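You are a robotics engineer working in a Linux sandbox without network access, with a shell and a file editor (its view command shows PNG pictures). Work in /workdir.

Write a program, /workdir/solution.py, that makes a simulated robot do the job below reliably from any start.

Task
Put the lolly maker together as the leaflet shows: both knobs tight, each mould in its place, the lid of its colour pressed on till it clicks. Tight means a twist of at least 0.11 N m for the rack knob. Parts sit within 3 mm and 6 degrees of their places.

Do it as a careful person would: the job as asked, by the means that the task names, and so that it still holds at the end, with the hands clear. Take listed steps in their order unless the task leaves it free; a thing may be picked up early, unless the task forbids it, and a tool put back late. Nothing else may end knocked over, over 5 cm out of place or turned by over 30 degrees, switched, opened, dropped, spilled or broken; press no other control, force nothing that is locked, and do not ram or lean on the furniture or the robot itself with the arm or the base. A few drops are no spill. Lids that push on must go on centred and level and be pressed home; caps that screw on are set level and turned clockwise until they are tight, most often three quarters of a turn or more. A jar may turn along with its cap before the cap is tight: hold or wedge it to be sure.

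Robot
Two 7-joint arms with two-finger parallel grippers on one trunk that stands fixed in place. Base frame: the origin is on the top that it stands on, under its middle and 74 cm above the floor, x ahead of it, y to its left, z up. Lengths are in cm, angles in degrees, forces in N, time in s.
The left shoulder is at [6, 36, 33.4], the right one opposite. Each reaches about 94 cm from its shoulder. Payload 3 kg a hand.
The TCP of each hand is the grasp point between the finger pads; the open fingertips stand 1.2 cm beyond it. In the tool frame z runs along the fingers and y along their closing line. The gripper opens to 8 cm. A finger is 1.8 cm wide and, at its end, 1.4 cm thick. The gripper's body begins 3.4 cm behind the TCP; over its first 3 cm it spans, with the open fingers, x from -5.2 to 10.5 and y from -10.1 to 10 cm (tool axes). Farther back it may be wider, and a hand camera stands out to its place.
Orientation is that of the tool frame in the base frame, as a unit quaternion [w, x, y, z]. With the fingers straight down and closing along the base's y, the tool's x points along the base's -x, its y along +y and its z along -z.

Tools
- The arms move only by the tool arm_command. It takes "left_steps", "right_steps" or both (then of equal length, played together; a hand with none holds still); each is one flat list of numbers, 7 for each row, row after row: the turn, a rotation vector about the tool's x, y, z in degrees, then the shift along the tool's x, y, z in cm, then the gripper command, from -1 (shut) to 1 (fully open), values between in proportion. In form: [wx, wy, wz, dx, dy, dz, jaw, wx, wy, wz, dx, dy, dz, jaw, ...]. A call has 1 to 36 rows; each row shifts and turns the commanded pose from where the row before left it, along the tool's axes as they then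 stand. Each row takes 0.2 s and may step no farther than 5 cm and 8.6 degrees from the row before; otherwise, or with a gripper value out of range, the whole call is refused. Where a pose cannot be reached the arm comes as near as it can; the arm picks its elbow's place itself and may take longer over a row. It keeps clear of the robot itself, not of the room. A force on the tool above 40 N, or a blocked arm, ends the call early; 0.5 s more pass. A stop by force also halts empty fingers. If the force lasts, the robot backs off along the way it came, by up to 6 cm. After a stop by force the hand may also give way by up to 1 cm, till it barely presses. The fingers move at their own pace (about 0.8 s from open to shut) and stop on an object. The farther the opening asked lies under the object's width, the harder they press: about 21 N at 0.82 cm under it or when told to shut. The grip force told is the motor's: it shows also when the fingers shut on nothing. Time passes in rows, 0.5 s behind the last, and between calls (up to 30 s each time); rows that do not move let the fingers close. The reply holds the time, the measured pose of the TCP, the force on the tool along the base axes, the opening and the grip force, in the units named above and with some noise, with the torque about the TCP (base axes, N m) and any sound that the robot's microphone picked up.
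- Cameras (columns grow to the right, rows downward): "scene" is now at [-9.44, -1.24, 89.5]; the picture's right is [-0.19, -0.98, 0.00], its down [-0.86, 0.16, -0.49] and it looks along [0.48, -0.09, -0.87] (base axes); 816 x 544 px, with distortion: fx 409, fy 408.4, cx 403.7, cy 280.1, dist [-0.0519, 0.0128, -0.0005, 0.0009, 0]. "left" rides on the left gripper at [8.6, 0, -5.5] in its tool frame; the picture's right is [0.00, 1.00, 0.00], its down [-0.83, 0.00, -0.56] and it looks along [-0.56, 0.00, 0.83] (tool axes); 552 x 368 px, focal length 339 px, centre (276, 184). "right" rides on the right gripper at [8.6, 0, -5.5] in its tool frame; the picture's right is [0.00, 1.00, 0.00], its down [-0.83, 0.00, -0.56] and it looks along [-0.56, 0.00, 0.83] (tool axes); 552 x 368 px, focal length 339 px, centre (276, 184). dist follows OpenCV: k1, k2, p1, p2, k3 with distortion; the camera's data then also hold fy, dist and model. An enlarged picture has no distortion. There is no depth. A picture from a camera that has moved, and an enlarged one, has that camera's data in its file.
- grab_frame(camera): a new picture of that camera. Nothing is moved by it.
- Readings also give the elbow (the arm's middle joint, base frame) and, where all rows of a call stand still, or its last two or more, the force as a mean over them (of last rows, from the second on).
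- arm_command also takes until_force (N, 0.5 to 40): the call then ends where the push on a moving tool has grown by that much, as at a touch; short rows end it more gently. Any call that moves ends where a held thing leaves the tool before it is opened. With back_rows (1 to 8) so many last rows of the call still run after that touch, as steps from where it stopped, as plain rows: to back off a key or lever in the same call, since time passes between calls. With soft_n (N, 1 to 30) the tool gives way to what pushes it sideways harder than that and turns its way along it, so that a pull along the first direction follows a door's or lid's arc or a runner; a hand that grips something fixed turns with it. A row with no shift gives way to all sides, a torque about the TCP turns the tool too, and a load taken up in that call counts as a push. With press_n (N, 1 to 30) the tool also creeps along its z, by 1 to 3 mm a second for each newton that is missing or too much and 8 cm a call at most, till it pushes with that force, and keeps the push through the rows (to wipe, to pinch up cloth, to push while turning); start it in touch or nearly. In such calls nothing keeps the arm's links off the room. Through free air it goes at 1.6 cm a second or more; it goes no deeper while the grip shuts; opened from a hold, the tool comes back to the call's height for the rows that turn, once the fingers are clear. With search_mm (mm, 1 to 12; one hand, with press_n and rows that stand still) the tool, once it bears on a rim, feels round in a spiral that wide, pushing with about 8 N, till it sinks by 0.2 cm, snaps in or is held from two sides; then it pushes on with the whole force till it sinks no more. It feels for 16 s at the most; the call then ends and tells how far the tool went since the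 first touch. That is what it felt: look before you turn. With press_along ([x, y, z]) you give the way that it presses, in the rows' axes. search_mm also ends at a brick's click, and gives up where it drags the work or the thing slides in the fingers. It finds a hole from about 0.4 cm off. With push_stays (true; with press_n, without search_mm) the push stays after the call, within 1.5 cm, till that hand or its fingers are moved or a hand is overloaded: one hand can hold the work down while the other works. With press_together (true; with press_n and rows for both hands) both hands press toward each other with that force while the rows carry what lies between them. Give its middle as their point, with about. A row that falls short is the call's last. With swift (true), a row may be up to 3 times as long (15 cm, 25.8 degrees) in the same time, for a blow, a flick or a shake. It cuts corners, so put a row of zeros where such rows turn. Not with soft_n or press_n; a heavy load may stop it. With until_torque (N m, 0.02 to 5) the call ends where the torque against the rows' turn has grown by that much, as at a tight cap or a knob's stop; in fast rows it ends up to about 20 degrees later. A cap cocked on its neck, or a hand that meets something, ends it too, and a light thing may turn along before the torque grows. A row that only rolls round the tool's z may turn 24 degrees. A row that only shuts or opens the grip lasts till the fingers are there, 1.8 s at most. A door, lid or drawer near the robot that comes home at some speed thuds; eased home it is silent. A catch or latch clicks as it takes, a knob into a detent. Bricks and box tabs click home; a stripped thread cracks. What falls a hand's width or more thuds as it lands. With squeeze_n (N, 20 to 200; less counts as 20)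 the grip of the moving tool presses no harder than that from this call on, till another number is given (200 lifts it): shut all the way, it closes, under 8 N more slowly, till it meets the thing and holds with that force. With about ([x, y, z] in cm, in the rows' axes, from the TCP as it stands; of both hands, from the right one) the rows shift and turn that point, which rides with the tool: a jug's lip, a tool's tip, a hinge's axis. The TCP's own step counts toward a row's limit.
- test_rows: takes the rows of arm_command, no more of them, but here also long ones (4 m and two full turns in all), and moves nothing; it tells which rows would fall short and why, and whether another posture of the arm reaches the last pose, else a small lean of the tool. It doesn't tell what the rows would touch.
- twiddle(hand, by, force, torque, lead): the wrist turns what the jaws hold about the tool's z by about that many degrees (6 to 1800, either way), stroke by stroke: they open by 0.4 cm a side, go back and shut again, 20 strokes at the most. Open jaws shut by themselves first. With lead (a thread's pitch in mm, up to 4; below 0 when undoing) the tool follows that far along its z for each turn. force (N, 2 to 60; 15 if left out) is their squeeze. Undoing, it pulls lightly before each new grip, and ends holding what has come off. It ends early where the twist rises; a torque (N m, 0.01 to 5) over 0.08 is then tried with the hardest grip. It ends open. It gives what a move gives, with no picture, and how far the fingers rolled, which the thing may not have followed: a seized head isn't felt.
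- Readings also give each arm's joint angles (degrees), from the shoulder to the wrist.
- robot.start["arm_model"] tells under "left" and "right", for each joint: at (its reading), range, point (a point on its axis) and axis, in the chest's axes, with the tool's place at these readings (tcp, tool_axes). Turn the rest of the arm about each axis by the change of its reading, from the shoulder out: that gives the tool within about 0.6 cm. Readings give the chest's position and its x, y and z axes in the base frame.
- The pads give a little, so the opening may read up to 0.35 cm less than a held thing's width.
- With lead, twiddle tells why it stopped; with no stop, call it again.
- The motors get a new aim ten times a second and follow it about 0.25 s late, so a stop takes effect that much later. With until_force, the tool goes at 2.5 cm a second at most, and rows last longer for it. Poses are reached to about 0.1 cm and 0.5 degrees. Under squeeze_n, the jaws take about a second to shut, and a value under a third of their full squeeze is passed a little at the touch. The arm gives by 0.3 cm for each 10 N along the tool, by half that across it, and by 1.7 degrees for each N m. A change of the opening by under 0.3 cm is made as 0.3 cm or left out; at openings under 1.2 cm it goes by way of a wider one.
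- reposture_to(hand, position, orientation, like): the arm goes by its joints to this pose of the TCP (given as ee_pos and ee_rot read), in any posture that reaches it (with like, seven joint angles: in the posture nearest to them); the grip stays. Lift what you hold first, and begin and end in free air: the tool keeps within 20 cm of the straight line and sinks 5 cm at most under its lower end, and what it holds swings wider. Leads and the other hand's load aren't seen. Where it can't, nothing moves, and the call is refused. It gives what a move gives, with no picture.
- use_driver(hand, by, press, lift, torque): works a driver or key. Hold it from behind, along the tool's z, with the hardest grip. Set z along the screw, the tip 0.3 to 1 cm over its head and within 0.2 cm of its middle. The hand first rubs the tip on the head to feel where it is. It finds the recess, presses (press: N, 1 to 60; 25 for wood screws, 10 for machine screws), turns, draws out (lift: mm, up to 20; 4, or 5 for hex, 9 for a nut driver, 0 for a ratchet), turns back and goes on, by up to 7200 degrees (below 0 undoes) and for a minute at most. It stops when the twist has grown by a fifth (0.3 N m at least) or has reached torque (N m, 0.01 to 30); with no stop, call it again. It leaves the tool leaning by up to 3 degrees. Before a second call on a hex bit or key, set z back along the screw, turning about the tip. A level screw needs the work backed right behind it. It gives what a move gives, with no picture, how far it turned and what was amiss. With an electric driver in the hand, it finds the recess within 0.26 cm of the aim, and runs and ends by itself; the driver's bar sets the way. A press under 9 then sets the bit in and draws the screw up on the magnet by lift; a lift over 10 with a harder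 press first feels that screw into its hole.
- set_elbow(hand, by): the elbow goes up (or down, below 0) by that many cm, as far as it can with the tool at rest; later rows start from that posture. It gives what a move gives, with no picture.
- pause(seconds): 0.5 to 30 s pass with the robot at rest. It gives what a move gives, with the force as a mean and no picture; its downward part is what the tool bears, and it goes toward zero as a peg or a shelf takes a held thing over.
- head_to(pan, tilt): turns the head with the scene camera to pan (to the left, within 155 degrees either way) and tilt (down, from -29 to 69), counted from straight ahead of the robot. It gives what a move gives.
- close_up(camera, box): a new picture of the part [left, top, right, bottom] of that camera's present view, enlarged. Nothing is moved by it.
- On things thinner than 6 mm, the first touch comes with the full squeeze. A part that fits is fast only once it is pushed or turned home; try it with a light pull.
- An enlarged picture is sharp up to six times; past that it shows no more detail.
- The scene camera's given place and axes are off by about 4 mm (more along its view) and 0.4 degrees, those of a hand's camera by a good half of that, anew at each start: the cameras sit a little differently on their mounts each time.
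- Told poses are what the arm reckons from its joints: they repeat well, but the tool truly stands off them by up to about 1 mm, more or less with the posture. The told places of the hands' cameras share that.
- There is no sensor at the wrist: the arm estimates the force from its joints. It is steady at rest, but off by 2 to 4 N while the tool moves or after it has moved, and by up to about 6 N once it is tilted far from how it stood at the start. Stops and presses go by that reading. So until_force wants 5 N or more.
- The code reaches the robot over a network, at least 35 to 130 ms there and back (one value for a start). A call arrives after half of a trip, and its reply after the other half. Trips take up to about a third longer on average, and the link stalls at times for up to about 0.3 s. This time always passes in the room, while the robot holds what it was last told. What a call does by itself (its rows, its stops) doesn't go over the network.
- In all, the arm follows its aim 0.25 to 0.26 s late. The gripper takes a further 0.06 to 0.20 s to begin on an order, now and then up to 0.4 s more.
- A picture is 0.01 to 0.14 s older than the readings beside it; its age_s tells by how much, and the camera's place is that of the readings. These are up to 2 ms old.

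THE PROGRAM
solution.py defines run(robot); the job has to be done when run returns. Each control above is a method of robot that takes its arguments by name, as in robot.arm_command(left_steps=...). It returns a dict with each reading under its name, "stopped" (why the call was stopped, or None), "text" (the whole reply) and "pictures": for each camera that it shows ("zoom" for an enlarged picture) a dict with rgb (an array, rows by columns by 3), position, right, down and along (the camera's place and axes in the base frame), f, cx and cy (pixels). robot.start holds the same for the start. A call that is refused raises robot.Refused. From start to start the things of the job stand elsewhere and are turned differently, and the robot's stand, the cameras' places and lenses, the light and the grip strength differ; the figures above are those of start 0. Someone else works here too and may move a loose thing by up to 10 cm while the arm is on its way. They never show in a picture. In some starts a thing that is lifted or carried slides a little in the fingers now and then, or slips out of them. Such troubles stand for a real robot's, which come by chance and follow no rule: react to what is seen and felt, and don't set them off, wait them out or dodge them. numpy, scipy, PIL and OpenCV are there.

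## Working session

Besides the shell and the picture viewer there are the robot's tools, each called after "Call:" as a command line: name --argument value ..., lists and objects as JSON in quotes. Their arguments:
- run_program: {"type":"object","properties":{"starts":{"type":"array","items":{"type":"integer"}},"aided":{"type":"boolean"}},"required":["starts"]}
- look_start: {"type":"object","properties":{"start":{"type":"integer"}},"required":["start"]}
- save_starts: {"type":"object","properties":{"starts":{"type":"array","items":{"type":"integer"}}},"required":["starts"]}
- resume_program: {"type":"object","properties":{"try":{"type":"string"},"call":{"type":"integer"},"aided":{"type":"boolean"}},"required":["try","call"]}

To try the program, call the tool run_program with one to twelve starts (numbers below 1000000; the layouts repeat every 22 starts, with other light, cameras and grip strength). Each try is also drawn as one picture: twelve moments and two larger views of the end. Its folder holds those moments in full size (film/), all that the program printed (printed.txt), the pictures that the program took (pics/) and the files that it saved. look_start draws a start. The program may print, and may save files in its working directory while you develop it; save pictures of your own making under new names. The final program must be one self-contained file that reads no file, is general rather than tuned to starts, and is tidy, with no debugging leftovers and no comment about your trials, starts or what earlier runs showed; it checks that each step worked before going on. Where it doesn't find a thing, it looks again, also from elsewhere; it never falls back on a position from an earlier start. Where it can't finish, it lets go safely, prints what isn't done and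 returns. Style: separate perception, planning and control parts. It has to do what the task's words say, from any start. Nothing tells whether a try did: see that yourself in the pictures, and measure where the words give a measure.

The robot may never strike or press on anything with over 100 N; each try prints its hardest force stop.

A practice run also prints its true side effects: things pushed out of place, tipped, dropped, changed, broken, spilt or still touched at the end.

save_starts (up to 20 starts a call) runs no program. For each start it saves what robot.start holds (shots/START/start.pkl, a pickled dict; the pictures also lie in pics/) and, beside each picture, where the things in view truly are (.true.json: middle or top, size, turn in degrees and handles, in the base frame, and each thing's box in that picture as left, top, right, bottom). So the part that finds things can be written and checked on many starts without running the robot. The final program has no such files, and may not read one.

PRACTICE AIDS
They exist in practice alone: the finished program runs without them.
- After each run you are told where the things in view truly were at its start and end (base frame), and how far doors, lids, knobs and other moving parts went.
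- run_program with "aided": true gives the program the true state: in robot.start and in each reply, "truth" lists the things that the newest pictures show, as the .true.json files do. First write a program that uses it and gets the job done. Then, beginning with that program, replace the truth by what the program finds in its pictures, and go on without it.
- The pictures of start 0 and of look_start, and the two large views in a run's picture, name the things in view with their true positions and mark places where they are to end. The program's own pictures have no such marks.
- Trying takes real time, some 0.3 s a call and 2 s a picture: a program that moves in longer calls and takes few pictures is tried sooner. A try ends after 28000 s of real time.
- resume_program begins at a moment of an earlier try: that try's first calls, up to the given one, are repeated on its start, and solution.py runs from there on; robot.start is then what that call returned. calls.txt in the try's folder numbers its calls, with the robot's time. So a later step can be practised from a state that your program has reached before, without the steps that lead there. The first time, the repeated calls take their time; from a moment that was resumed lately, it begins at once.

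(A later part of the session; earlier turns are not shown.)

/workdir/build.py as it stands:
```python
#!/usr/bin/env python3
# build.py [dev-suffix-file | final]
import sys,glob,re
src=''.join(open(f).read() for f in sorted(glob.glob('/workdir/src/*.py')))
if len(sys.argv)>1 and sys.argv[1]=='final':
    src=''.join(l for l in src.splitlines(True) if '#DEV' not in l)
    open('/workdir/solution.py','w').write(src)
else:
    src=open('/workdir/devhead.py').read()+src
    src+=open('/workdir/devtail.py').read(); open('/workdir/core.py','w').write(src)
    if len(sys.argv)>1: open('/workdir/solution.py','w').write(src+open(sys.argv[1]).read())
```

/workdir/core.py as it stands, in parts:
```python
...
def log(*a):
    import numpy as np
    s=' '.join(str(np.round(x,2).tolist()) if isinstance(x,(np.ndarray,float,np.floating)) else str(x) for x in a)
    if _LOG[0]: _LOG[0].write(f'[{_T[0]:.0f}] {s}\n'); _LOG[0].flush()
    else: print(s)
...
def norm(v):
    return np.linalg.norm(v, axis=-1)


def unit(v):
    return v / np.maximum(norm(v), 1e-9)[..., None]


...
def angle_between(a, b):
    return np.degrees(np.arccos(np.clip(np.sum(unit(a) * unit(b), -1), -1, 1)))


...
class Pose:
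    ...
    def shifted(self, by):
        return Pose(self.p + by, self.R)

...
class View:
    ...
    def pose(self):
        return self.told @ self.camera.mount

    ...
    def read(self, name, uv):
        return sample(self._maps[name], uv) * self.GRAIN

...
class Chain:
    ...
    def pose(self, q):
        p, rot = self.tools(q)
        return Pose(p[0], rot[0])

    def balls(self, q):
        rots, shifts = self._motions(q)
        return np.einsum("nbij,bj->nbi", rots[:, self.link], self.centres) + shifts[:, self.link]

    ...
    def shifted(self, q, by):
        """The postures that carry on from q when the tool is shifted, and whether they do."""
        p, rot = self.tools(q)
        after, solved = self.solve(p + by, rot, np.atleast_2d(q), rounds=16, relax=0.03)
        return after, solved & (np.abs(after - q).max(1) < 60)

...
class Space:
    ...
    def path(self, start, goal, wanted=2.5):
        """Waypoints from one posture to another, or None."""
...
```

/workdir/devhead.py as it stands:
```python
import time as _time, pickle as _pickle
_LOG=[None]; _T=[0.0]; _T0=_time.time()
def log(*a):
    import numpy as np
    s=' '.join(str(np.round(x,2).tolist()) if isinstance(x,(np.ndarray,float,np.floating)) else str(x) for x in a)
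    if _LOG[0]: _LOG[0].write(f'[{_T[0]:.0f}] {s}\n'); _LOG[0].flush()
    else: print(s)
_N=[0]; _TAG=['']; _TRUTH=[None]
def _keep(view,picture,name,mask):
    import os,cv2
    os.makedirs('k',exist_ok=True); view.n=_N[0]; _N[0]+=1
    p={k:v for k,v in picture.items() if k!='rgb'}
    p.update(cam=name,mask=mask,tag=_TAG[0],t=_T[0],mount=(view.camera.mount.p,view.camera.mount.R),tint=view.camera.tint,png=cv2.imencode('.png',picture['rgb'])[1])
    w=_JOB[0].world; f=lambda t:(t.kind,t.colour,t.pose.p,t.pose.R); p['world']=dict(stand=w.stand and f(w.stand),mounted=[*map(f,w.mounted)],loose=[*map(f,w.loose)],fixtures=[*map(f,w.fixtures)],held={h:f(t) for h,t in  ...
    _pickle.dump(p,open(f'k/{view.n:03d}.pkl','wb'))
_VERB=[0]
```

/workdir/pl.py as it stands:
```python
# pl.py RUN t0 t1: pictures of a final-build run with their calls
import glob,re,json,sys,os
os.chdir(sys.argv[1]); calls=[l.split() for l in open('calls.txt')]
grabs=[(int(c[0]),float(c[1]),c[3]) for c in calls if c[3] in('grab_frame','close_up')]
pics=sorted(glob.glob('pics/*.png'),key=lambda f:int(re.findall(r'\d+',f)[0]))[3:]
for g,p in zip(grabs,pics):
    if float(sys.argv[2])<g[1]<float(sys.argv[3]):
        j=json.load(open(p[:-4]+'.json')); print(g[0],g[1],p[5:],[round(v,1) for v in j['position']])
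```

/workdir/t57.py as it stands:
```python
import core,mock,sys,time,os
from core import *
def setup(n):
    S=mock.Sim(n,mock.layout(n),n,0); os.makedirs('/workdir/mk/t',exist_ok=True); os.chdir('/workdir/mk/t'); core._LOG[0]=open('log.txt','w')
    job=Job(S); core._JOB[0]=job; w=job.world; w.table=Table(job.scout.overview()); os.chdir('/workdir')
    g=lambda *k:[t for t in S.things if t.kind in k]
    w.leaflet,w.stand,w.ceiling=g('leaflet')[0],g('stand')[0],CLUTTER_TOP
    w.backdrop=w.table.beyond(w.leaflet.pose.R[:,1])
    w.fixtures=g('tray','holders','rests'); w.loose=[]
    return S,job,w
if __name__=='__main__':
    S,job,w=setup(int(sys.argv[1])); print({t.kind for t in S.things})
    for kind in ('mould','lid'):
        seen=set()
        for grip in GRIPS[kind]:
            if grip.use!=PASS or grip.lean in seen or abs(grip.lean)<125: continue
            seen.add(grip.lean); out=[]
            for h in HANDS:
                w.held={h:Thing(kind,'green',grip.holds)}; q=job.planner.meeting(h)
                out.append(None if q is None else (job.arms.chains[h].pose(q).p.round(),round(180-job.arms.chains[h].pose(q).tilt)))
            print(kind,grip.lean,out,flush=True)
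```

View /tmp/m.png

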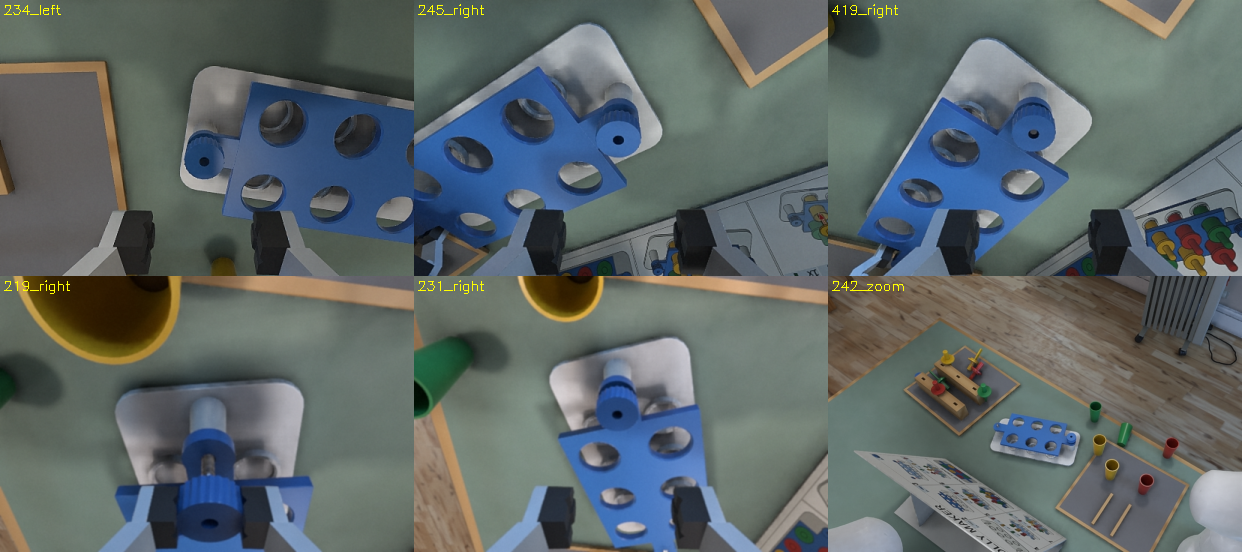

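```bash
cd /workdir && grep -h "STOP" runs/0[3-5]*/log.txt | sed 's/^\[[0-9]*\] *//; s/[0-9][0-9.]*/N/g' | cut -c1-110 | sort | uniq -c | sort -rn | head -14; echo; for f in $(grep -l "STOP.*\(exceed\|above\|limit\|over 40\|blocked\)" runs/0[3-5]*/log.txt); do echo "== $f"; grep -B2 -A1 "STOP.*\(exceed\|above\|limit\|over 40\|blocked\)" $f | cut -c1-190 | head -8; done | head -70
```

```text
    463 arm_command STOP stopped in row N (left hand): the force on the tool changed by as much as was asked 
    195 arm_command STOP stopped in row N (right hand): the force on the tool changed by as much as was asked 
     43 arm_command STOP stopped in row N (left hand): the force on the tool changed by as much as was asked {'heard':
     21 arm_command STOP stopped in row N (right hand): the force on the tool changed by as much as was asked {'heard'
     21 arm_command STOP stopped in row N (left hand): the arm was blocked (forearm on something outside) {'the left f
     17 arm_command STOP stopped in row N (left hand): the held thing left the tool 
     11 arm_command STOP stopped in row N (right hand): the held thing left the tool 
     10 twiddle STOP the twist at the wrist rose to the torque asked for {'fingers rolled': N, 'strokes': N}
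      6 arm_command STOP stopped in row N (left hand): the force on the tool passed its limit at N N (the readings are
      6 arm_command STOP stopped in row N (left hand): the force on the tool changed by as much as was asked {'hardest
      3 arm_command STOP stopped in row N (right hand): the arm was blocked (arm near the robot's body) 
      3 arm_command STOP stopped in row N (left hand): it sank and bears again, or is held from two sides {'the left t
      2 twiddle STOP the force on the tool passed its limit at N N (the readings are from after the stop) {'fingers ro
      2 reposture_to STOP stopped (left hand): the force on the tool passed its limit at N N (the readings are from af

== runs/030_start103/log.txt
[484] KNOB own 24 rolled None tq 0.04 handyaw -141.93 gap 2.61 grip 21.3 knob [(-58.0, 5.6)] stand [50.0] q [43.0, 20.0, 4.0, 138.0, -4.0, 22.0, 12.0]
[486] KNOB own 24 rolled None tq -0.16 handyaw -165.99 gap 2.5 grip 21.2 knob [(-58.0, 5.6)] stand [50.0] q [50.0, 20.0, -3.0, 138.0, 2.0, 22.0, 32.0]
[500]     twiddle STOP the force on the tool passed its limit at 40 N (the readings are from after the stop) {'fingers rolled': 11.0, 'strokes': 1}
[500] KNOB tw120 the force on rolled 11.0 tq 0.0 handyaw -81.24 gap 2.46 grip 21.0 knob [(-58.0, 5.6)] stand [50.0] q [31.0, 21.0, 15.0, 138.0, -14.0, 22.0, -42.0]
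== runs/030_start105/log.txt
[496] KNOB own 24 rolled None tq -0.17 handyaw -146.17 gap 2.57 grip 25.9 knob [(-46.0, 5.6)] stand [45.0] q [50.0, 13.0, -2.0, 152.0, 3.0, 15.0, 11.0]
[498] KNOB own 24 rolled None tq 0.38 handyaw -169.67 gap 2.55 grip 25.7 knob [(-46.0, 5.6)] stand [45.0] q [55.0, 14.0, -6.0, 152.0, 6.0, 15.0, 32.0]
[507]     twiddle STOP the force on the tool passed its limit at 40 N (the readings are from after the stop) {'fingers rolled': 0.0, 'strokes': 1}
[507] KNOB tw120 the force on rolled 0.0 tq 0.09 handyaw -73.17 gap 2.47 grip 16.9 knob [(-49.0, 5.7)] stand [45.0] q [36.0, 13.0, 9.0, 152.0, -9.0, 15.0, -53.0]
== runs/030_start121/log.txt
[1034]   confirm green mould [18.54, -38.78, 1.49] shift 0.1 sup 0.84 1.0 share 0.88
[1034]      joint [18.57, -38.73, 1.52] tilt 85.23 sup 0.94
[1037]     arm_command STOP stopped in row 7 (right hand): the arm was blocked (arm near the robot's body) 
[1038]     arm_command   {'right hand out of reach, approached as far as the arm can': "row 5 (row 5: the arm would meet the robot's body; short by 0.5 cm and 0.0 degrees)"}
--
[1116]   confirm green mould [18.57, -38.73, 1.52] shift 0.09 sup 0.83 1.0 share 0.87
[1116]      joint [18.58, -38.7, 1.53] tilt 84.6 sup 0.91
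[1120]     arm_command STOP stopped in row 1 (right hand): the arm was blocked (arm near the robot's body) 
== runs/034_start108/log.txt
[1033]     arm_command STOP stopped in row 3 (left hand): the held thing left the tool 
[1033]     rolled 0.0 [0.83, 0.66, 0.32] [3.2, 0.9, 0.0] [-1.7, -3.1, -0.4] 0.09 [-34.0, 37.0, 48.0, 128.0, -51.0, 36.0, -125.0]
[1041]     arm_command STOP stopped in row 2 (left hand): the force on the tool passed its limit at 41 N (the readings are from after the stop) 
[1043]   closed left gap 0.0 for 2.62 force [5.3, 2.8, 0.9]
--
[1268]     arm_command STOP stopped in row 3 (left hand): the held thing left the tool 
[1268]     rolled 0.0 [0.59, 0.56, 0.17] [-0.6, -0.2, 2.4] [-4.2, -0.3, 0.9] -0.05 [-26.0, 33.0, 42.0, 129.0, -44.0, 32.0, -83.0]
[1272]     arm_command STOP stopped in row 8 (left hand): the force on the tool passed its limit at 40 N (the readings are from after the stop) 
== runs/034_start123/log.txt
[491]     arm_command STOP stopped in row 3 (right hand): the held thing left the tool 
[491]     rolled 0.0 [-0.09, -0.08, -0.02] [0.6, -1.2, -0.6] [-2.9, -0.3, 0.9] -0.06 [10.0, 20.0, 23.0, 142.0, -22.0, 21.0, 47.0]
[496]     arm_command STOP stopped in row 2 (left hand): the force on the tool passed its limit at 74 N (the readings are from after the stop) 
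[500]   closed right gap 0.0 for 2.62 force [-0.6, 13.1, 0.4]
[505] TROUBLE the right hand has missed the knob 
[510]     reposture_to STOP stopped (left hand): the force on the tool passed its limit at 48 N (the readings are from after the stop) 
[510]     posture differs [-12.2, 1.85, 11.65, 117.05, -11.8, 61.35, -47.25] [5.6, 17.0, 22.2, 129.2, -28.0, 36.6, -67.5]
== runs/034_start143/log.txt
[410]     arm_command STOP stopped in row 3 (right hand): the held thing left the tool 
[410]     rolled 0.0 [-0.06, 0.01, 0.03] [-1.6, -0.3, -0.5] [0.7, -1.1, -1.0] -0.01 [52.0, 20.0, 3.0, 139.0, -2.0, 21.0, 95.0]
[413]     arm_command STOP stopped in row 6 (right hand): the force on the tool passed its limit at 46 N (the readings are from after the stop) 
[418]   closed right gap 0.0 for 2.62 force [-16.1, -8.3, -0.1]
== runs/036_start157/log.txt
[468]   confirm knob [47.21, 43.53, 0.75] shift 0.02 sup 1.0 1.0 share 0.84
[468]      joint [47.22, 43.54, 0.76] tilt 0.0 sup 0.99
[470]     arm_command STOP stopped in row 4 (left hand): the arm was blocked (forearm on something outside) {'the left forearm leant on something, up to 43 N': '', 'hardest press of base, tr
[472]     arm_command STOP stopped in row 5 (left hand): the arm was blocked (forearm on something outside) {'the left forearm leant on something, up to 27 N': '', 'hardest press of base, tr
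[472]   advance left short [-0.01, -0.45, -8.78] force [1.3, -1.0, 0.6]
[473]     arm_command STOP stopped in row 2 (left hand): the arm was blocked (forearm on something outside) {'the left forearm leant on something, up to 54 N': '', 'hardest press of base, tr
[473]   advance left short [-0.12, -0.5, -8.7] force [0.8, -1.0, 2.5]
--
== runs/036_start168/log.txt
[600]   confirm knob [51.59, 40.4, 0.75] shift 0.02 sup 1.0 1.0 share 0.83
[600]      joint [51.61, 40.41, 0.76] tilt 0.0 sup 0.99
[630]     arm_command STOP stopped in row 4 (left hand): the arm was blocked (forearm on something outside) {'the left forearm leant on something, up to 67 N': '', 'hardest press of base, tr
[631]     arm_command STOP stopped in row 2 (left hand): the arm was blocked (forearm on something outside) {'the left forearm leant on something, up to 43 N': '', 'hardest press of base, tr
[631]   advance left short [-0.19, 0.04, -12.29] force [0.3, 1.6, -1.3]
[634]     arm_command STOP stopped in row 7 (left hand): the arm was blocked (forearm on something outside) {'the left forearm leant on something, up to 42 N': '', 'hardest press of base, tr
[634]   advance left short [-0.33, 0.04, -11.11] force [-0.4, 0.6, 0.0]
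[635]     arm_command STOP stopped in row 2 (left hand): the arm was blocked (forearm on something outside) {'the left forearm leant on something, up to 40 N': '', 'hardest press of base, tr
== runs/040_start214/log.txt
[1320]   advance right short [0.02, 0.01, -0.0] force [-0.4, 0.7, 0.5]
[1321]   closed right gap 1.49 for 1.45 force [-1.9, 1.4, 0.7]
[1325]     arm_command STOP stopped in row 8 (left hand): the force on the tool passed its limit at 46 N (the readings are from after the stop) (hand on the other arm) 
[1327] STEP the green lid at the front left
== runs/042_start234/log.txt
[515]     rolled 2.47 [-0.1, 0.01, 0.05] [-1.2, 1.6, -0.6] [2.1, -2.2, 0.2] 0.37 [14.0, 23.0, 31.0, 140.0, -29.0, 23.0, 12.0]
[516]     rolled 2.61 [-0.1, -0.02, 0.04] [-2.2, 1.7, 0.0] [0.9, 0.8, 0.8] 0.12 [18.0, 22.0, 27.0, 140.0, -26.0, 22.0, 28.0]
[518]     arm_command STOP stopped in row 1 (left hand): the force on the tool passed its limit at 40 N (the readings are from after the stop) 
[519]   closed right gap 2.5 for 2.64 force [0.5, -0.5, -0.8]
== runs/049_start222/log.txt
```

```bash
cd /workdir && for f in $(grep -l "passed its limit" runs/04*/log.txt runs/05*/log.txt); do echo "== $f"; grep -B9 -A4 "passed its limit" $f | cut -c1-175 | head -30; done; grep -c . runs/04*/log.txt | wc -l
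```

```text
== runs/040_start214/log.txt
[1297]   advance left short [-0.01, -0.03, -0.03] force [-0.8, -1.3, 1.1]
[1298]   closed left gap 0.4 for 0.5 force [-1.0, -2.0, 1.5]
[1301]   held [-0.24, 0.01, -0.08] [4.03, 1.15, -0.31] sup 1.0 0.73 gap 0.4
[1301] STEP the green lid at the front left
[1309]   held [0.03, -0.02, -0.03] [-1.84, 0.15, -0.12] sup 1.0 0.72 gap 0.4
[1309] pass [52.8, -3.67, 15.15] [8.4, 29.4, 25.6, 113.1, 39.4, 46.8, 61.5] [50.98, -6.71, 18.86] [20.93, -10.01, 10.41, 149.42, 90.24, 20.96, 82.38] 4.17
[1316]   held [0.01, -0.01, 0.01] [-1.99, 0.0, 0.36] sup 0.99 0.66 gap 0.4
[1320]   advance right short [0.02, 0.01, -0.0] force [-0.4, 0.7, 0.5]
[1321]   closed right gap 1.49 for 1.45 force [-1.9, 1.4, 0.7]
[1325]     arm_command STOP stopped in row 8 (left hand): the force on the tool passed its limit at 46 N (the readings are from after the stop) (hand on the other arm) 
[1327] STEP the green lid at the front left
[1327] place right [42.7, 1.92, 9.55] tilt 0.0 2.85 cost 1.78 [26.87, 8.24, 19.09, 130.95, -4.07, 41.32, 66.11]
[1337]   stand [-0.07, 0.09, 0.01] -0.15 sup 0.73 0.32
[1337]   held [-0.01, 0.01, -0.15] [0.97, -0.24, 12.95] sup 1.0 0.48 gap 1.49
== runs/042_start234/log.txt
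[510]     rolled 2.44 [-0.02, 0.0, 0.0] [-0.7, -0.1, -0.6] [0.8, -0.6, 2.2] -0.07 [-9.0, 33.0, 51.0, 137.0, -52.0, 32.0, -98.0]
[511]     rolled 2.44 [-0.03, -0.02, 0.02] [-0.7, 0.0, -0.8] [0.6, -1.0, 1.8] -0.03 [-6.0, 31.0, 49.0, 138.0, -49.0, 30.0, -82.0]
[512]     rolled 2.44 [-0.04, -0.03, -0.01] [-0.7, 0.2, -0.6] [0.3, -0.8, 1.7] -0.21 [-4.0, 30.0, 46.0, 138.0, -47.0, 29.0, -66.0]
[512]     rolled 2.44 [0.0, -0.05, -0.01] [0.9, 1.0, -0.2] [1.5, -1.1, 1.4] -0.14 [-0.0, 28.0, 43.0, 138.0, -43.0, 27.0, -50.0]
[513]     rolled 2.44 [0.01, -0.03, 0.0] [0.1, -0.1, 0.1] [2.0, -0.1, 1.1] -0.11 [3.0, 26.0, 40.0, 139.0, -40.0, 26.0, -34.0]
[514]     rolled 2.44 [-0.03, -0.01, 0.0] [-1.1, 0.4, 0.0] [1.8, -0.2, 0.4] -0.06 [7.0, 25.0, 37.0, 139.0, -36.0, 25.0, -19.0]
[514]     rolled 2.44 [-0.07, -0.06, 0.01] [-0.8, 2.5, -0.5] [1.7, 0.0, -0.1] 0.07 [10.0, 24.0, 34.0, 140.0, -33.0, 24.0, -3.0]
[515]     rolled 2.47 [-0.1, 0.01, 0.05] [-1.2, 1.6, -0.6] [2.1, -2.2, 0.2] 0.37 [14.0, 23.0, 31.0, 140.0, -29.0, 23.0, 12.0]
[516]     rolled 2.61 [-0.1, -0.02, 0.04] [-2.2, 1.7, 0.0] [0.9, 0.8, 0.8] 0.12 [18.0, 22.0, 27.0, 140.0, -26.0, 22.0, 28.0]
[518]     arm_command STOP stopped in row 1 (left hand): the force on the tool passed its limit at 40 N (the readings are from after the stop) 
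[519]   closed right gap 2.5 for 2.64 force [0.5, -0.5, -0.8]
[521]   closed right gap 2.45 for 2.64 force [-1.5, -0.1, 0.7]
[522]     rolled 2.45 [0.0, 0.02, 0.02] [-2.7, 0.6, 0.5] [1.9, 2.1, 0.8] 0.24 [22.0, 21.0, 23.0, 140.0, -21.0, 21.0, 45.0]
[523]     rolled 2.58 [0.02, -0.02, 0.01] [-1.1, -0.1, 0.9] [1.0, 1.1, 2.8] 0.17 [26.0, 20.0, 20.0, 141.0, -17.0, 21.0, 61.0]
== runs/049_start222/log.txt
[478]   closed right gap 2.43 for 2.64 force [1.2, -1.1, -0.3]
[479]     rolled 2.43 [-0.01, -0.01, -0.04] [2.1, -1.6, -0.7] [0.5, -0.1, -0.7] 0.01 [-13.0, 32.0, 53.0, 141.0, -55.0, 31.0, -104.0]
[480]     rolled 2.43 [0.0, -0.03, -0.04] [-0.9, -5.5, 7.6] [0.5, 0.0, -0.8] 0.06 [-10.0, 30.0, 51.0, 141.0, -52.0, 29.0, -88.0]
[480]     rolled 2.43 [-0.02, 0.03, -0.05] [1.9, 0.3, 0.8] [0.5, 0.0, -0.7] -0.09 [-7.0, 28.0, 48.0, 142.0, -48.0, 28.0, -72.0]
[481]     rolled 2.43 [-0.02, 0.04, -0.05] [1.0, -2.2, 1.8] [0.4, -0.1, -0.7] -0.11 [-3.0, 26.0, 45.0, 142.0, -45.0, 26.0, -56.0]
[482]     rolled 2.43 [-0.02, 0.03, -0.05] [1.6, -1.8, 0.0] [0.5, -0.1, -0.6] 0.01 [-1.0, 25.0, 43.0, 142.0, -43.0, 25.0, -39.0]
[483]     rolled 2.43 [-0.01, 0.02, -0.06] [1.7, -3.0, 0.7] [0.5, -0.1, -0.6] 0.07 [2.0, 24.0, 40.0, 143.0, -40.0, 24.0, -23.0]
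[484]     rolled 2.43 [0.0, 0.0, -0.06] [-0.4, -1.7, 0.4] [0.4, -0.1, -0.6] 0.06 [6.0, 22.0, 36.0, 143.0, -36.0, 23.0, -8.0]
[484]     rolled 2.43 [-0.02, 0.04, -0.06] [1.0, -0.2, 0.1] [0.9, -0.7, -0.5] 0.25 [10.0, 21.0, 33.0, 143.0, -33.0, 22.0, 7.0]
[486]     arm_command STOP stopped in row 1 (left hand): the force on the tool passed its limit at 40 N (the readings are from after the stop) 
[489]   stand [-0.12, 0.16, 0.0] 0.1 sup 0.85 0.55
[489]   seated knob [-0.0, -0.01, 0.07] tilt 0.12 sup 0.86 0.64
[493] TROUBLE the knob is not down and tight 
[511]   stand [0.05, 0.1, -0.02] -0.18 sup 0.94 0.68
33
```

```bash
cd /workdir && python pl.py runs/061_start299 700 1130 | awk '{printf "%s:%s:%s%s%s%s  ", $1,$2,$3,$4,$5,$6} END{print ""}' | sed 's/\.png//g'
```

```text
652:761.0:702_left[42.4,12.9,19.0]  660:775.9:710_zoom[31.9,-18.4,19.1]  667:785.0:717_left[32.0,-18.2,19.1]  672:789.7:722_left[46.4,5.5,24.1]  675:794.2:726_left[46.3,5.5,16.5]  683:806.6:734_left[46.4,5.7,23.9]  686:811.9:737_zoom[47.6,-10.8,19.1]  691:818.9:742_left[47.7,-10.7,19.2]  695:822.7:746_left[50.6,9.6,23.5]  700:829.0:751_left[50.3,9.2,16.9]  708:841.6:760_left[50.4,9.2,23.9]  714:851.1:766_zoom[45.8,-21.9,19.1]  720:860.1:772_right[39.7,-18.4,19.1]  724:863.7:776_right[44.7,-0.2,24.1]  727:868.2:779_right[44.6,-0.2,16.8]  735:880.4:787_right[44.6,-0.1,24.2]  741:889.5:794_zoom[49.4,-26.4,21.1]  750:902.2:803_left[40.8,-21.4,20.9]  757:912.1:810_left[43.2,3.7,25.7]  764:923.0:817_left[43.2,3.7,25.7]  765:923.1:818_zoom[40.1,-10.2,17.2]  780:945.1:834_right[39.3,-6.8,24.1]  783:949.8:837_right[39.1,-7.0,16.6]  791:962.4:845_right[39.1,-7.0,24.1]  796:969.2:850_zoom[31.3,-40.0,20.6]  801:976.8:855_right[31.3,-40.0,20.5]  806:982.7:861_right[56.6,3.2,25.5]  809:987.4:864_right[56.9,3.4,17.6]  817:1000.1:872_right[56.8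,3.3,25.3]  822:1007.0:877_zoom[40.2,-12.2,17.6]  836:1030.5:891_left[32.4,-5.5,24.7]  839:1034.8:895_left[42.8,-23.4,24.8]  843:1041.4:899_scene[-9.4,-1.0,89.5]  844:1041.5:900_zoom[-9.4,-1.0,89.5]  848:1050.8:904_zoom[32.1,-15.1,19.2]  854:1061.2:910_left[31.9,-15.2,19.1]  859:1067.2:915_left[49.7,14.9,18.4]  865:1074.9:921_left[49.7,15.0,18.4]  866:1075.0:922_zoom[34.2,-7.5,14.4]  881:1097.8:938_right[55.0,-2.3,24.1]  885:1103.5:942_right[54.8,-2.0,16.8]  890:1113.0:947_right[54.8,-2.1,24.5]  896:1124.7:953_zoom[58.9,33.8,19.1]  
```

```bash
cd /workdir && ./build.py && cmp solution.py final_v7.py; for f in 049_start222 042_start234 034_start123; do echo $f; grep -m1 "screw right\|screw left" runs/$f/log.txt | cut -c1-200; done; grep -A12 "passed its limit" runs/049_start222/log.txt | tail -9 | cut -c1-170; cat > t71.py <<'EOF'
import core,mock,re
from core import *
from t57 import setup
S,job,w=setup(0); C=job.arms.chains
for run,t1 in (('049_start222',486),('042_start234',518)):
    L=open(f'runs/{run}/log.txt').read().split('\n'); num=lambda s:[np.array(eval(m)) for m in re.findall(r'\[[-0-9., ]*,[-0-9., ]*\]',s)]
    s=[l for l in L if ' screw ' in l and int(l[1:l.index(']')])<t1][-1]; rq,hq=num(s)
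    rolls=[l for l in L if ' rolled ' in l and t1-16<int(l[1:l.index(']')])<t1]
    z=C['right'].pose(num(rolls[-1])[-1]).p[2]-1.3; p=C['left'].pose(hq).p
    hq=C['left'].shifted(hq,(z-p[2])*Z)[0][0]; hp=C['left'].pose(hq); print(run,'holder',hp.p.round(1),'tilt',round(180-hp.tilt),hq.round())
    for l in rolls[-12:]:
        q=num(l)[-1]; t=C['right'].pose(q); to=unit((hp.p-t.p)*(1,1,0))
        d=norm(C['right'].balls(q)[0][:,None]-C['left'].balls(hq)[0])-C['right'].radii[:,None]-C['left'].radii; i,j=np.unravel_index(d.argmin(),d.shape)
        print('  j7',q[6],'camera off holder',round(angle_between(t.R[:,0],to)),'least room %.1f'%d.min(),'links',C['right'].link[i],C['left'].link[j], 'holder F',num(l)[2])
EOF
OMP_NUM_THREADS=1 python t71.py
```

```text
049_start222
[324] screw right [-8.71, 9.67, 55.05, 145.54, -16.05, 29.86, -33.5] [-23.92, 28.2, 51.91, 125.92, -34.42, 41.14, -95.11]
042_start234
[363] screw right [-3.74, 12.97, 50.42, 141.5, -19.27, 31.61, -29.58] [-24.8, 29.16, 51.22, 124.38, -34.72, 41.84, -98.19]
034_start123
[371] screw right [-26.26, 14.6, 60.69, 143.08, -24.48, 32.03, -63.88] [0.54, 18.94, 26.49, 128.07, -14.35, 35.72, -83.84]
[511]   stand [0.05, 0.1, -0.02] -0.18 sup 0.94 0.68
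[511]   large holders [71.39, 22.39, 0.0] 45.0 0.36000001430511475 -> [71.38, 22.64, 0.0] 45.07 0.81 0.47
[511]   large holders [64.39, 29.39, 0.0] -135.0 0.28999999165534973 -> [64.52, 29.52, -0.0] -134.89 0.15 0.46
[511]   large tray [26.89, -22.11, 0.0] 45.0 0.5299999713897705 -> [26.88, -21.92, 0.0] 45.04 0.92 0.61
[511]   stock holders [71.51, 22.67, -0.02] tilt 0.0 head 45.06
[511]   stock tray [71.51, 22.67, -0.02] tilt 0.0 head 45.06
[511]   stock tray [26.86, -21.93, 0.0] tilt 0.0 head 45.04
[511]   stock red mould [28.07, -24.91, 4.1] tilt 0.0 head -4.0
[511]   stock red lid [71.46, 22.68, 5.46] tilt 0.0 head 123.16
049_start222 holder [54.3 10.1  5.5] tilt 0 [-15.  38.  41. 124. -45.  34. -88.]
  j7 30.0 camera off holder 176 least room 7.0 links 6 5 holder F [ 0.5 -0.1 -0.6]
  j7 46.0 camera off holder 167 least room 6.7 links 6 5 holder F [ 0.5 -0.1 -0.6]
  j7 62.0 camera off holder 149 least room 6.0 links 7 5 holder F [ 0.4 -0.1 -0.6]
  j7 78.0 camera off holder 132 least room 4.4 links 7 5 holder F [ 0.5 -0.1 -0.6]
  j7 -104.0 camera off holder 24 least room 5.7 links 7 7 holder F [ 0.5 -0.1 -0.7]
  j7 -88.0 camera off holder 40 least room 5.4 links 7 5 holder F [ 0.5  0.  -0.8]
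  j7 -72.0 camera off holder 60 least room 5.7 links 7 5 holder F [ 0.5  0.  -0.7]
  j7 -56.0 camera off holder 76 least room 4.7 links 7 7 holder F [ 0.4 -0.1 -0.7]
  j7 -39.0 camera off holder 95 least room 4.0 links 7 7 holder F [ 0.5 -0.1 -0.6]
  j7 -23.0 camera off holder 113 least room 5.8 links 7 7 holder F [ 0.5 -0.1 -0.6]
  j7 -8.0 camera off holder 133 least room 7.1 links 6 5 holder F [ 0.4 -0.1 -0.6]
  j7 7.0 camera off holder 149 least room 6.7 links 6 5 holder F [ 0.9 -0.7 -0.5]
042_start234 holder [55.8 11.4  5.3] tilt 0 [-16.  39.  40. 122. -45.  35. -92.]
  j7 67.0 camera off holder 142 least room 5.2 links 7 5 holder F [ 1.6 -1.   2.4]
  j7 83.0 camera off holder 122 least room 4.7 links 7 5 holder F [ 0.9 -0.9  1.7]
  j7 -98.0 camera off holder 30 least room 5.5 links 7 5 holder F [ 0.8 -0.6  2.2]
  j7 -82.0 camera off holder 45 least room 4.8 links 7 5 holder F [ 0.6 -1.   1.8]
  j7 -66.0 camera off holder 66 least room 5.0 links 7 5 holder F [ 0.3 -0.8  1.7]
  j7 -50.0 camera off holder 82 least room 4.1 links 7 7 holder F [ 1.5 -1.1  1.4]
  j7 -34.0 camera off holder 101 least room 4.6 links 7 7 holder F [ 2.  -0.1  1.1]
  j7 -19.0 camera off holder 117 least room 5.8 links 7 7 holder F [ 1.8 -0.2  0.4]
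  j7 -3.0 camera off holder 136 least room 6.6 links 6 5 holder F [ 1.7  0.  -0.1]
  j7 12.0 camera off holder 152 least room 6.3 links 6 5 holder F [ 2.1 -2.2  0.2]
  j7 28.0 camera off holder 172 least room 6.2 links 6 5 holder F [0.9 0.8 0.8]
```

```bash
cd /workdir && cat > t72.py <<'EOF'
import glob,re,json,os,sys
for run in sys.argv[1:]:
    calls=[l.split() for l in open(run+'/calls.txt')]; T=[float(c[1]) for c in calls]; N=[c[3] for c in calls]
    g=[i for i,n in enumerate(N) if n in('grab_frame','close_up')]
    pics=sorted(glob.glob(run+'/pics/*.png'),key=lambda f:int(re.findall(r'\d+',os.path.basename(f))[0]))[3:]
    P=dict(zip(g,pics))
    for i in g:
        if i+1 in P and N[i]=='grab_frame' and N[i+1]=='close_up' and 'scene' not in P[i] and T[i]>600:
            j=i+2; out=[]
            while j<len(N) and N[j]=='arm_command': out.append('%.1f'%(T[j]-T[j-1])); j+=1
            if len(out)>3: print(run[-3:],int(T[i]),os.path.basename(P[i])[:-4],' '.join(out))
EOF
python t72.py runs/061_start{299,300,301,302,304,305,320}; python - <<'EOF'
# knob sessions: durations of the last calls before the picture that follows the screwing
for n in (299,300,301,302,304,305,320):
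    c=[l.split() for l in open(f'/workdir/runs/061_start{n}/calls.txt')]; T=[float(x[1]) for x in c]; run=0
    for i,x in enumerate(c):
        if x[3]=='arm_command': run+=1
        else:
            if run>20: print(n,int(T[i]),run,' '.join('%.1f'%(T[k]-T[k-1]) for k in range(i-15,i)))
            run=0
EOF
```

```text
299 923 817_left 0.8 2.7 1.0 1.1 1.3 2.2 1.9
299 1074 921_left 0.8 2.7 1.0 0.9 1.1 2.2 1.9
299 1316 1082_left 0.8 2.8 1.1 1.2 2.1 2.3
299 1446 1170_left 0.8 2.5 1.0 1.3 1.0 2.1 2.7
299 1526 1225_left 0.8 2.6 0.9 1.2 1.1 2.4 2.1
300 991 812_right 0.9 2.6 1.0 1.0 1.6 1.0 2.5 2.3
300 1128 901_left 0.9 2.7 1.0 1.2 1.3 2.4 2.2
300 1210 955_left 0.8 2.8 1.3 1.2 2.3 2.0
300 1501 1143_left 0.8 2.7 1.0 1.2 1.1 2.2 2.0
300 1623 1225_left 1.0 2.9 1.0 1.1 1.0 1.2 2.5 2.2
301 1145 956_left 0.8 2.6 1.2 1.1 2.4 2.7
301 1264 1039_left 0.9 2.8 1.2 1.1 2.2 2.0
302 1281 1042_left 1.2 2.6 1.2 1.0 2.3 2.8
302 1395 1119_left 0.9 2.8 1.0 1.2 1.0 2.2 1.9
304 1151 963_left 0.9 2.6 1.0 1.1 1.2 2.4 2.2
304 1228 1016_left 0.9 2.8 1.2 1.2 2.1 2.0
304 1378 1106_left 0.9 2.6 1.0 1.2 1.2 3.1 2.2
305 943 813_right 0.9 2.8 1.0 0.9 1.7 1.2 2.3 2.0
305 1209 998_left 0.9 2.5 1.0 1.2 2.2 2.1
305 1291 1055_left 0.9 2.5 1.0 1.0 2.2 2.0
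305 1365 1106_left 0.8 2.6 1.1 1.2 2.4 2.1
320 1215 995_right 0.9 2.8 1.1 1.2 1.0 2.4 2.3
320 1332 1072_left 0.9 2.6 1.1 1.2 1.0 2.2 3.0
299 506 189 1.0 0.7 1.0 0.9 1.0 0.9 1.0 0.7 0.9 1.0 0.7 1.0 0.7 1.2 2.1
299 761 197 0.9 0.7 1.2 0.9 1.0 1.1 1.0 0.7 1.0 0.9 0.7 1.0 0.7 1.0 2.1
300 496 165 1.2 2.7 1.0 1.1 0.9 0.8 1.1 0.8 0.8 0.9 0.8 0.8 0.8 1.3 2.4
300 570 26 0.9 0.8 1.1 0.8 0.8 1.5 0.8 1.2 1.1 0.8 1.2 0.9 0.8 1.3 2.2
300 810 167 0.8 0.9 0.8 1.0 0.9 1.0 1.0 0.8 1.1 1.0 1.0 1.1 0.8 1.2 2.5
301 501 200 1.0 0.8 1.0 0.9 1.0 1.0 1.0 0.7 1.0 1.0 0.7 1.2 0.8 1.0 2.2
301 738 175 1.2 0.8 0.7 1.0 0.8 1.0 0.9 0.8 1.0 1.0 0.7 1.0 0.8 1.0 2.1
302 586 184 1.0 0.7 1.2 1.0 1.0 1.0 1.0 0.8 1.0 1.4 0.7 1.2 0.8 1.0 2.4
302 825 176 1.0 0.9 1.0 1.0 1.0 1.0 0.9 0.8 1.0 1.0 0.8 1.2 0.8 1.0 2.2
304 487 179 0.8 1.0 1.0 1.0 1.0 0.8 1.2 0.9 0.8 1.0 0.8 0.8 0.8 1.0 2.3
304 738 185 0.8 1.0 0.7 1.2 0.8 1.2 1.0 0.8 1.0 1.0 1.0 1.0 0.8 1.1 2.2
305 490 180 0.8 0.9 1.0 1.0 1.0 0.9 0.8 1.2 0.9 0.8 1.1 0.9 0.9 1.0 2.3
305 730 186 1.0 0.7 1.0 0.9 1.2 1.0 0.9 0.8 1.0 0.9 0.8 1.0 0.7 1.2 2.2
320 513 202 1.0 0.8 1.2 1.2 0.9 1.2 1.0 0.8 1.1 1.0 0.8 1.0 0.9 1.2 2.2
320 770 184 0.9 0.9 0.8 1.0 1.0 1.3 1.0 0.8 1.2 1.1 0.8 1.0 0.8 1.0 2.3
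```

```bash
cd /workdir && cmp solution.py final_v7.py && echo same
```

```text
same
```

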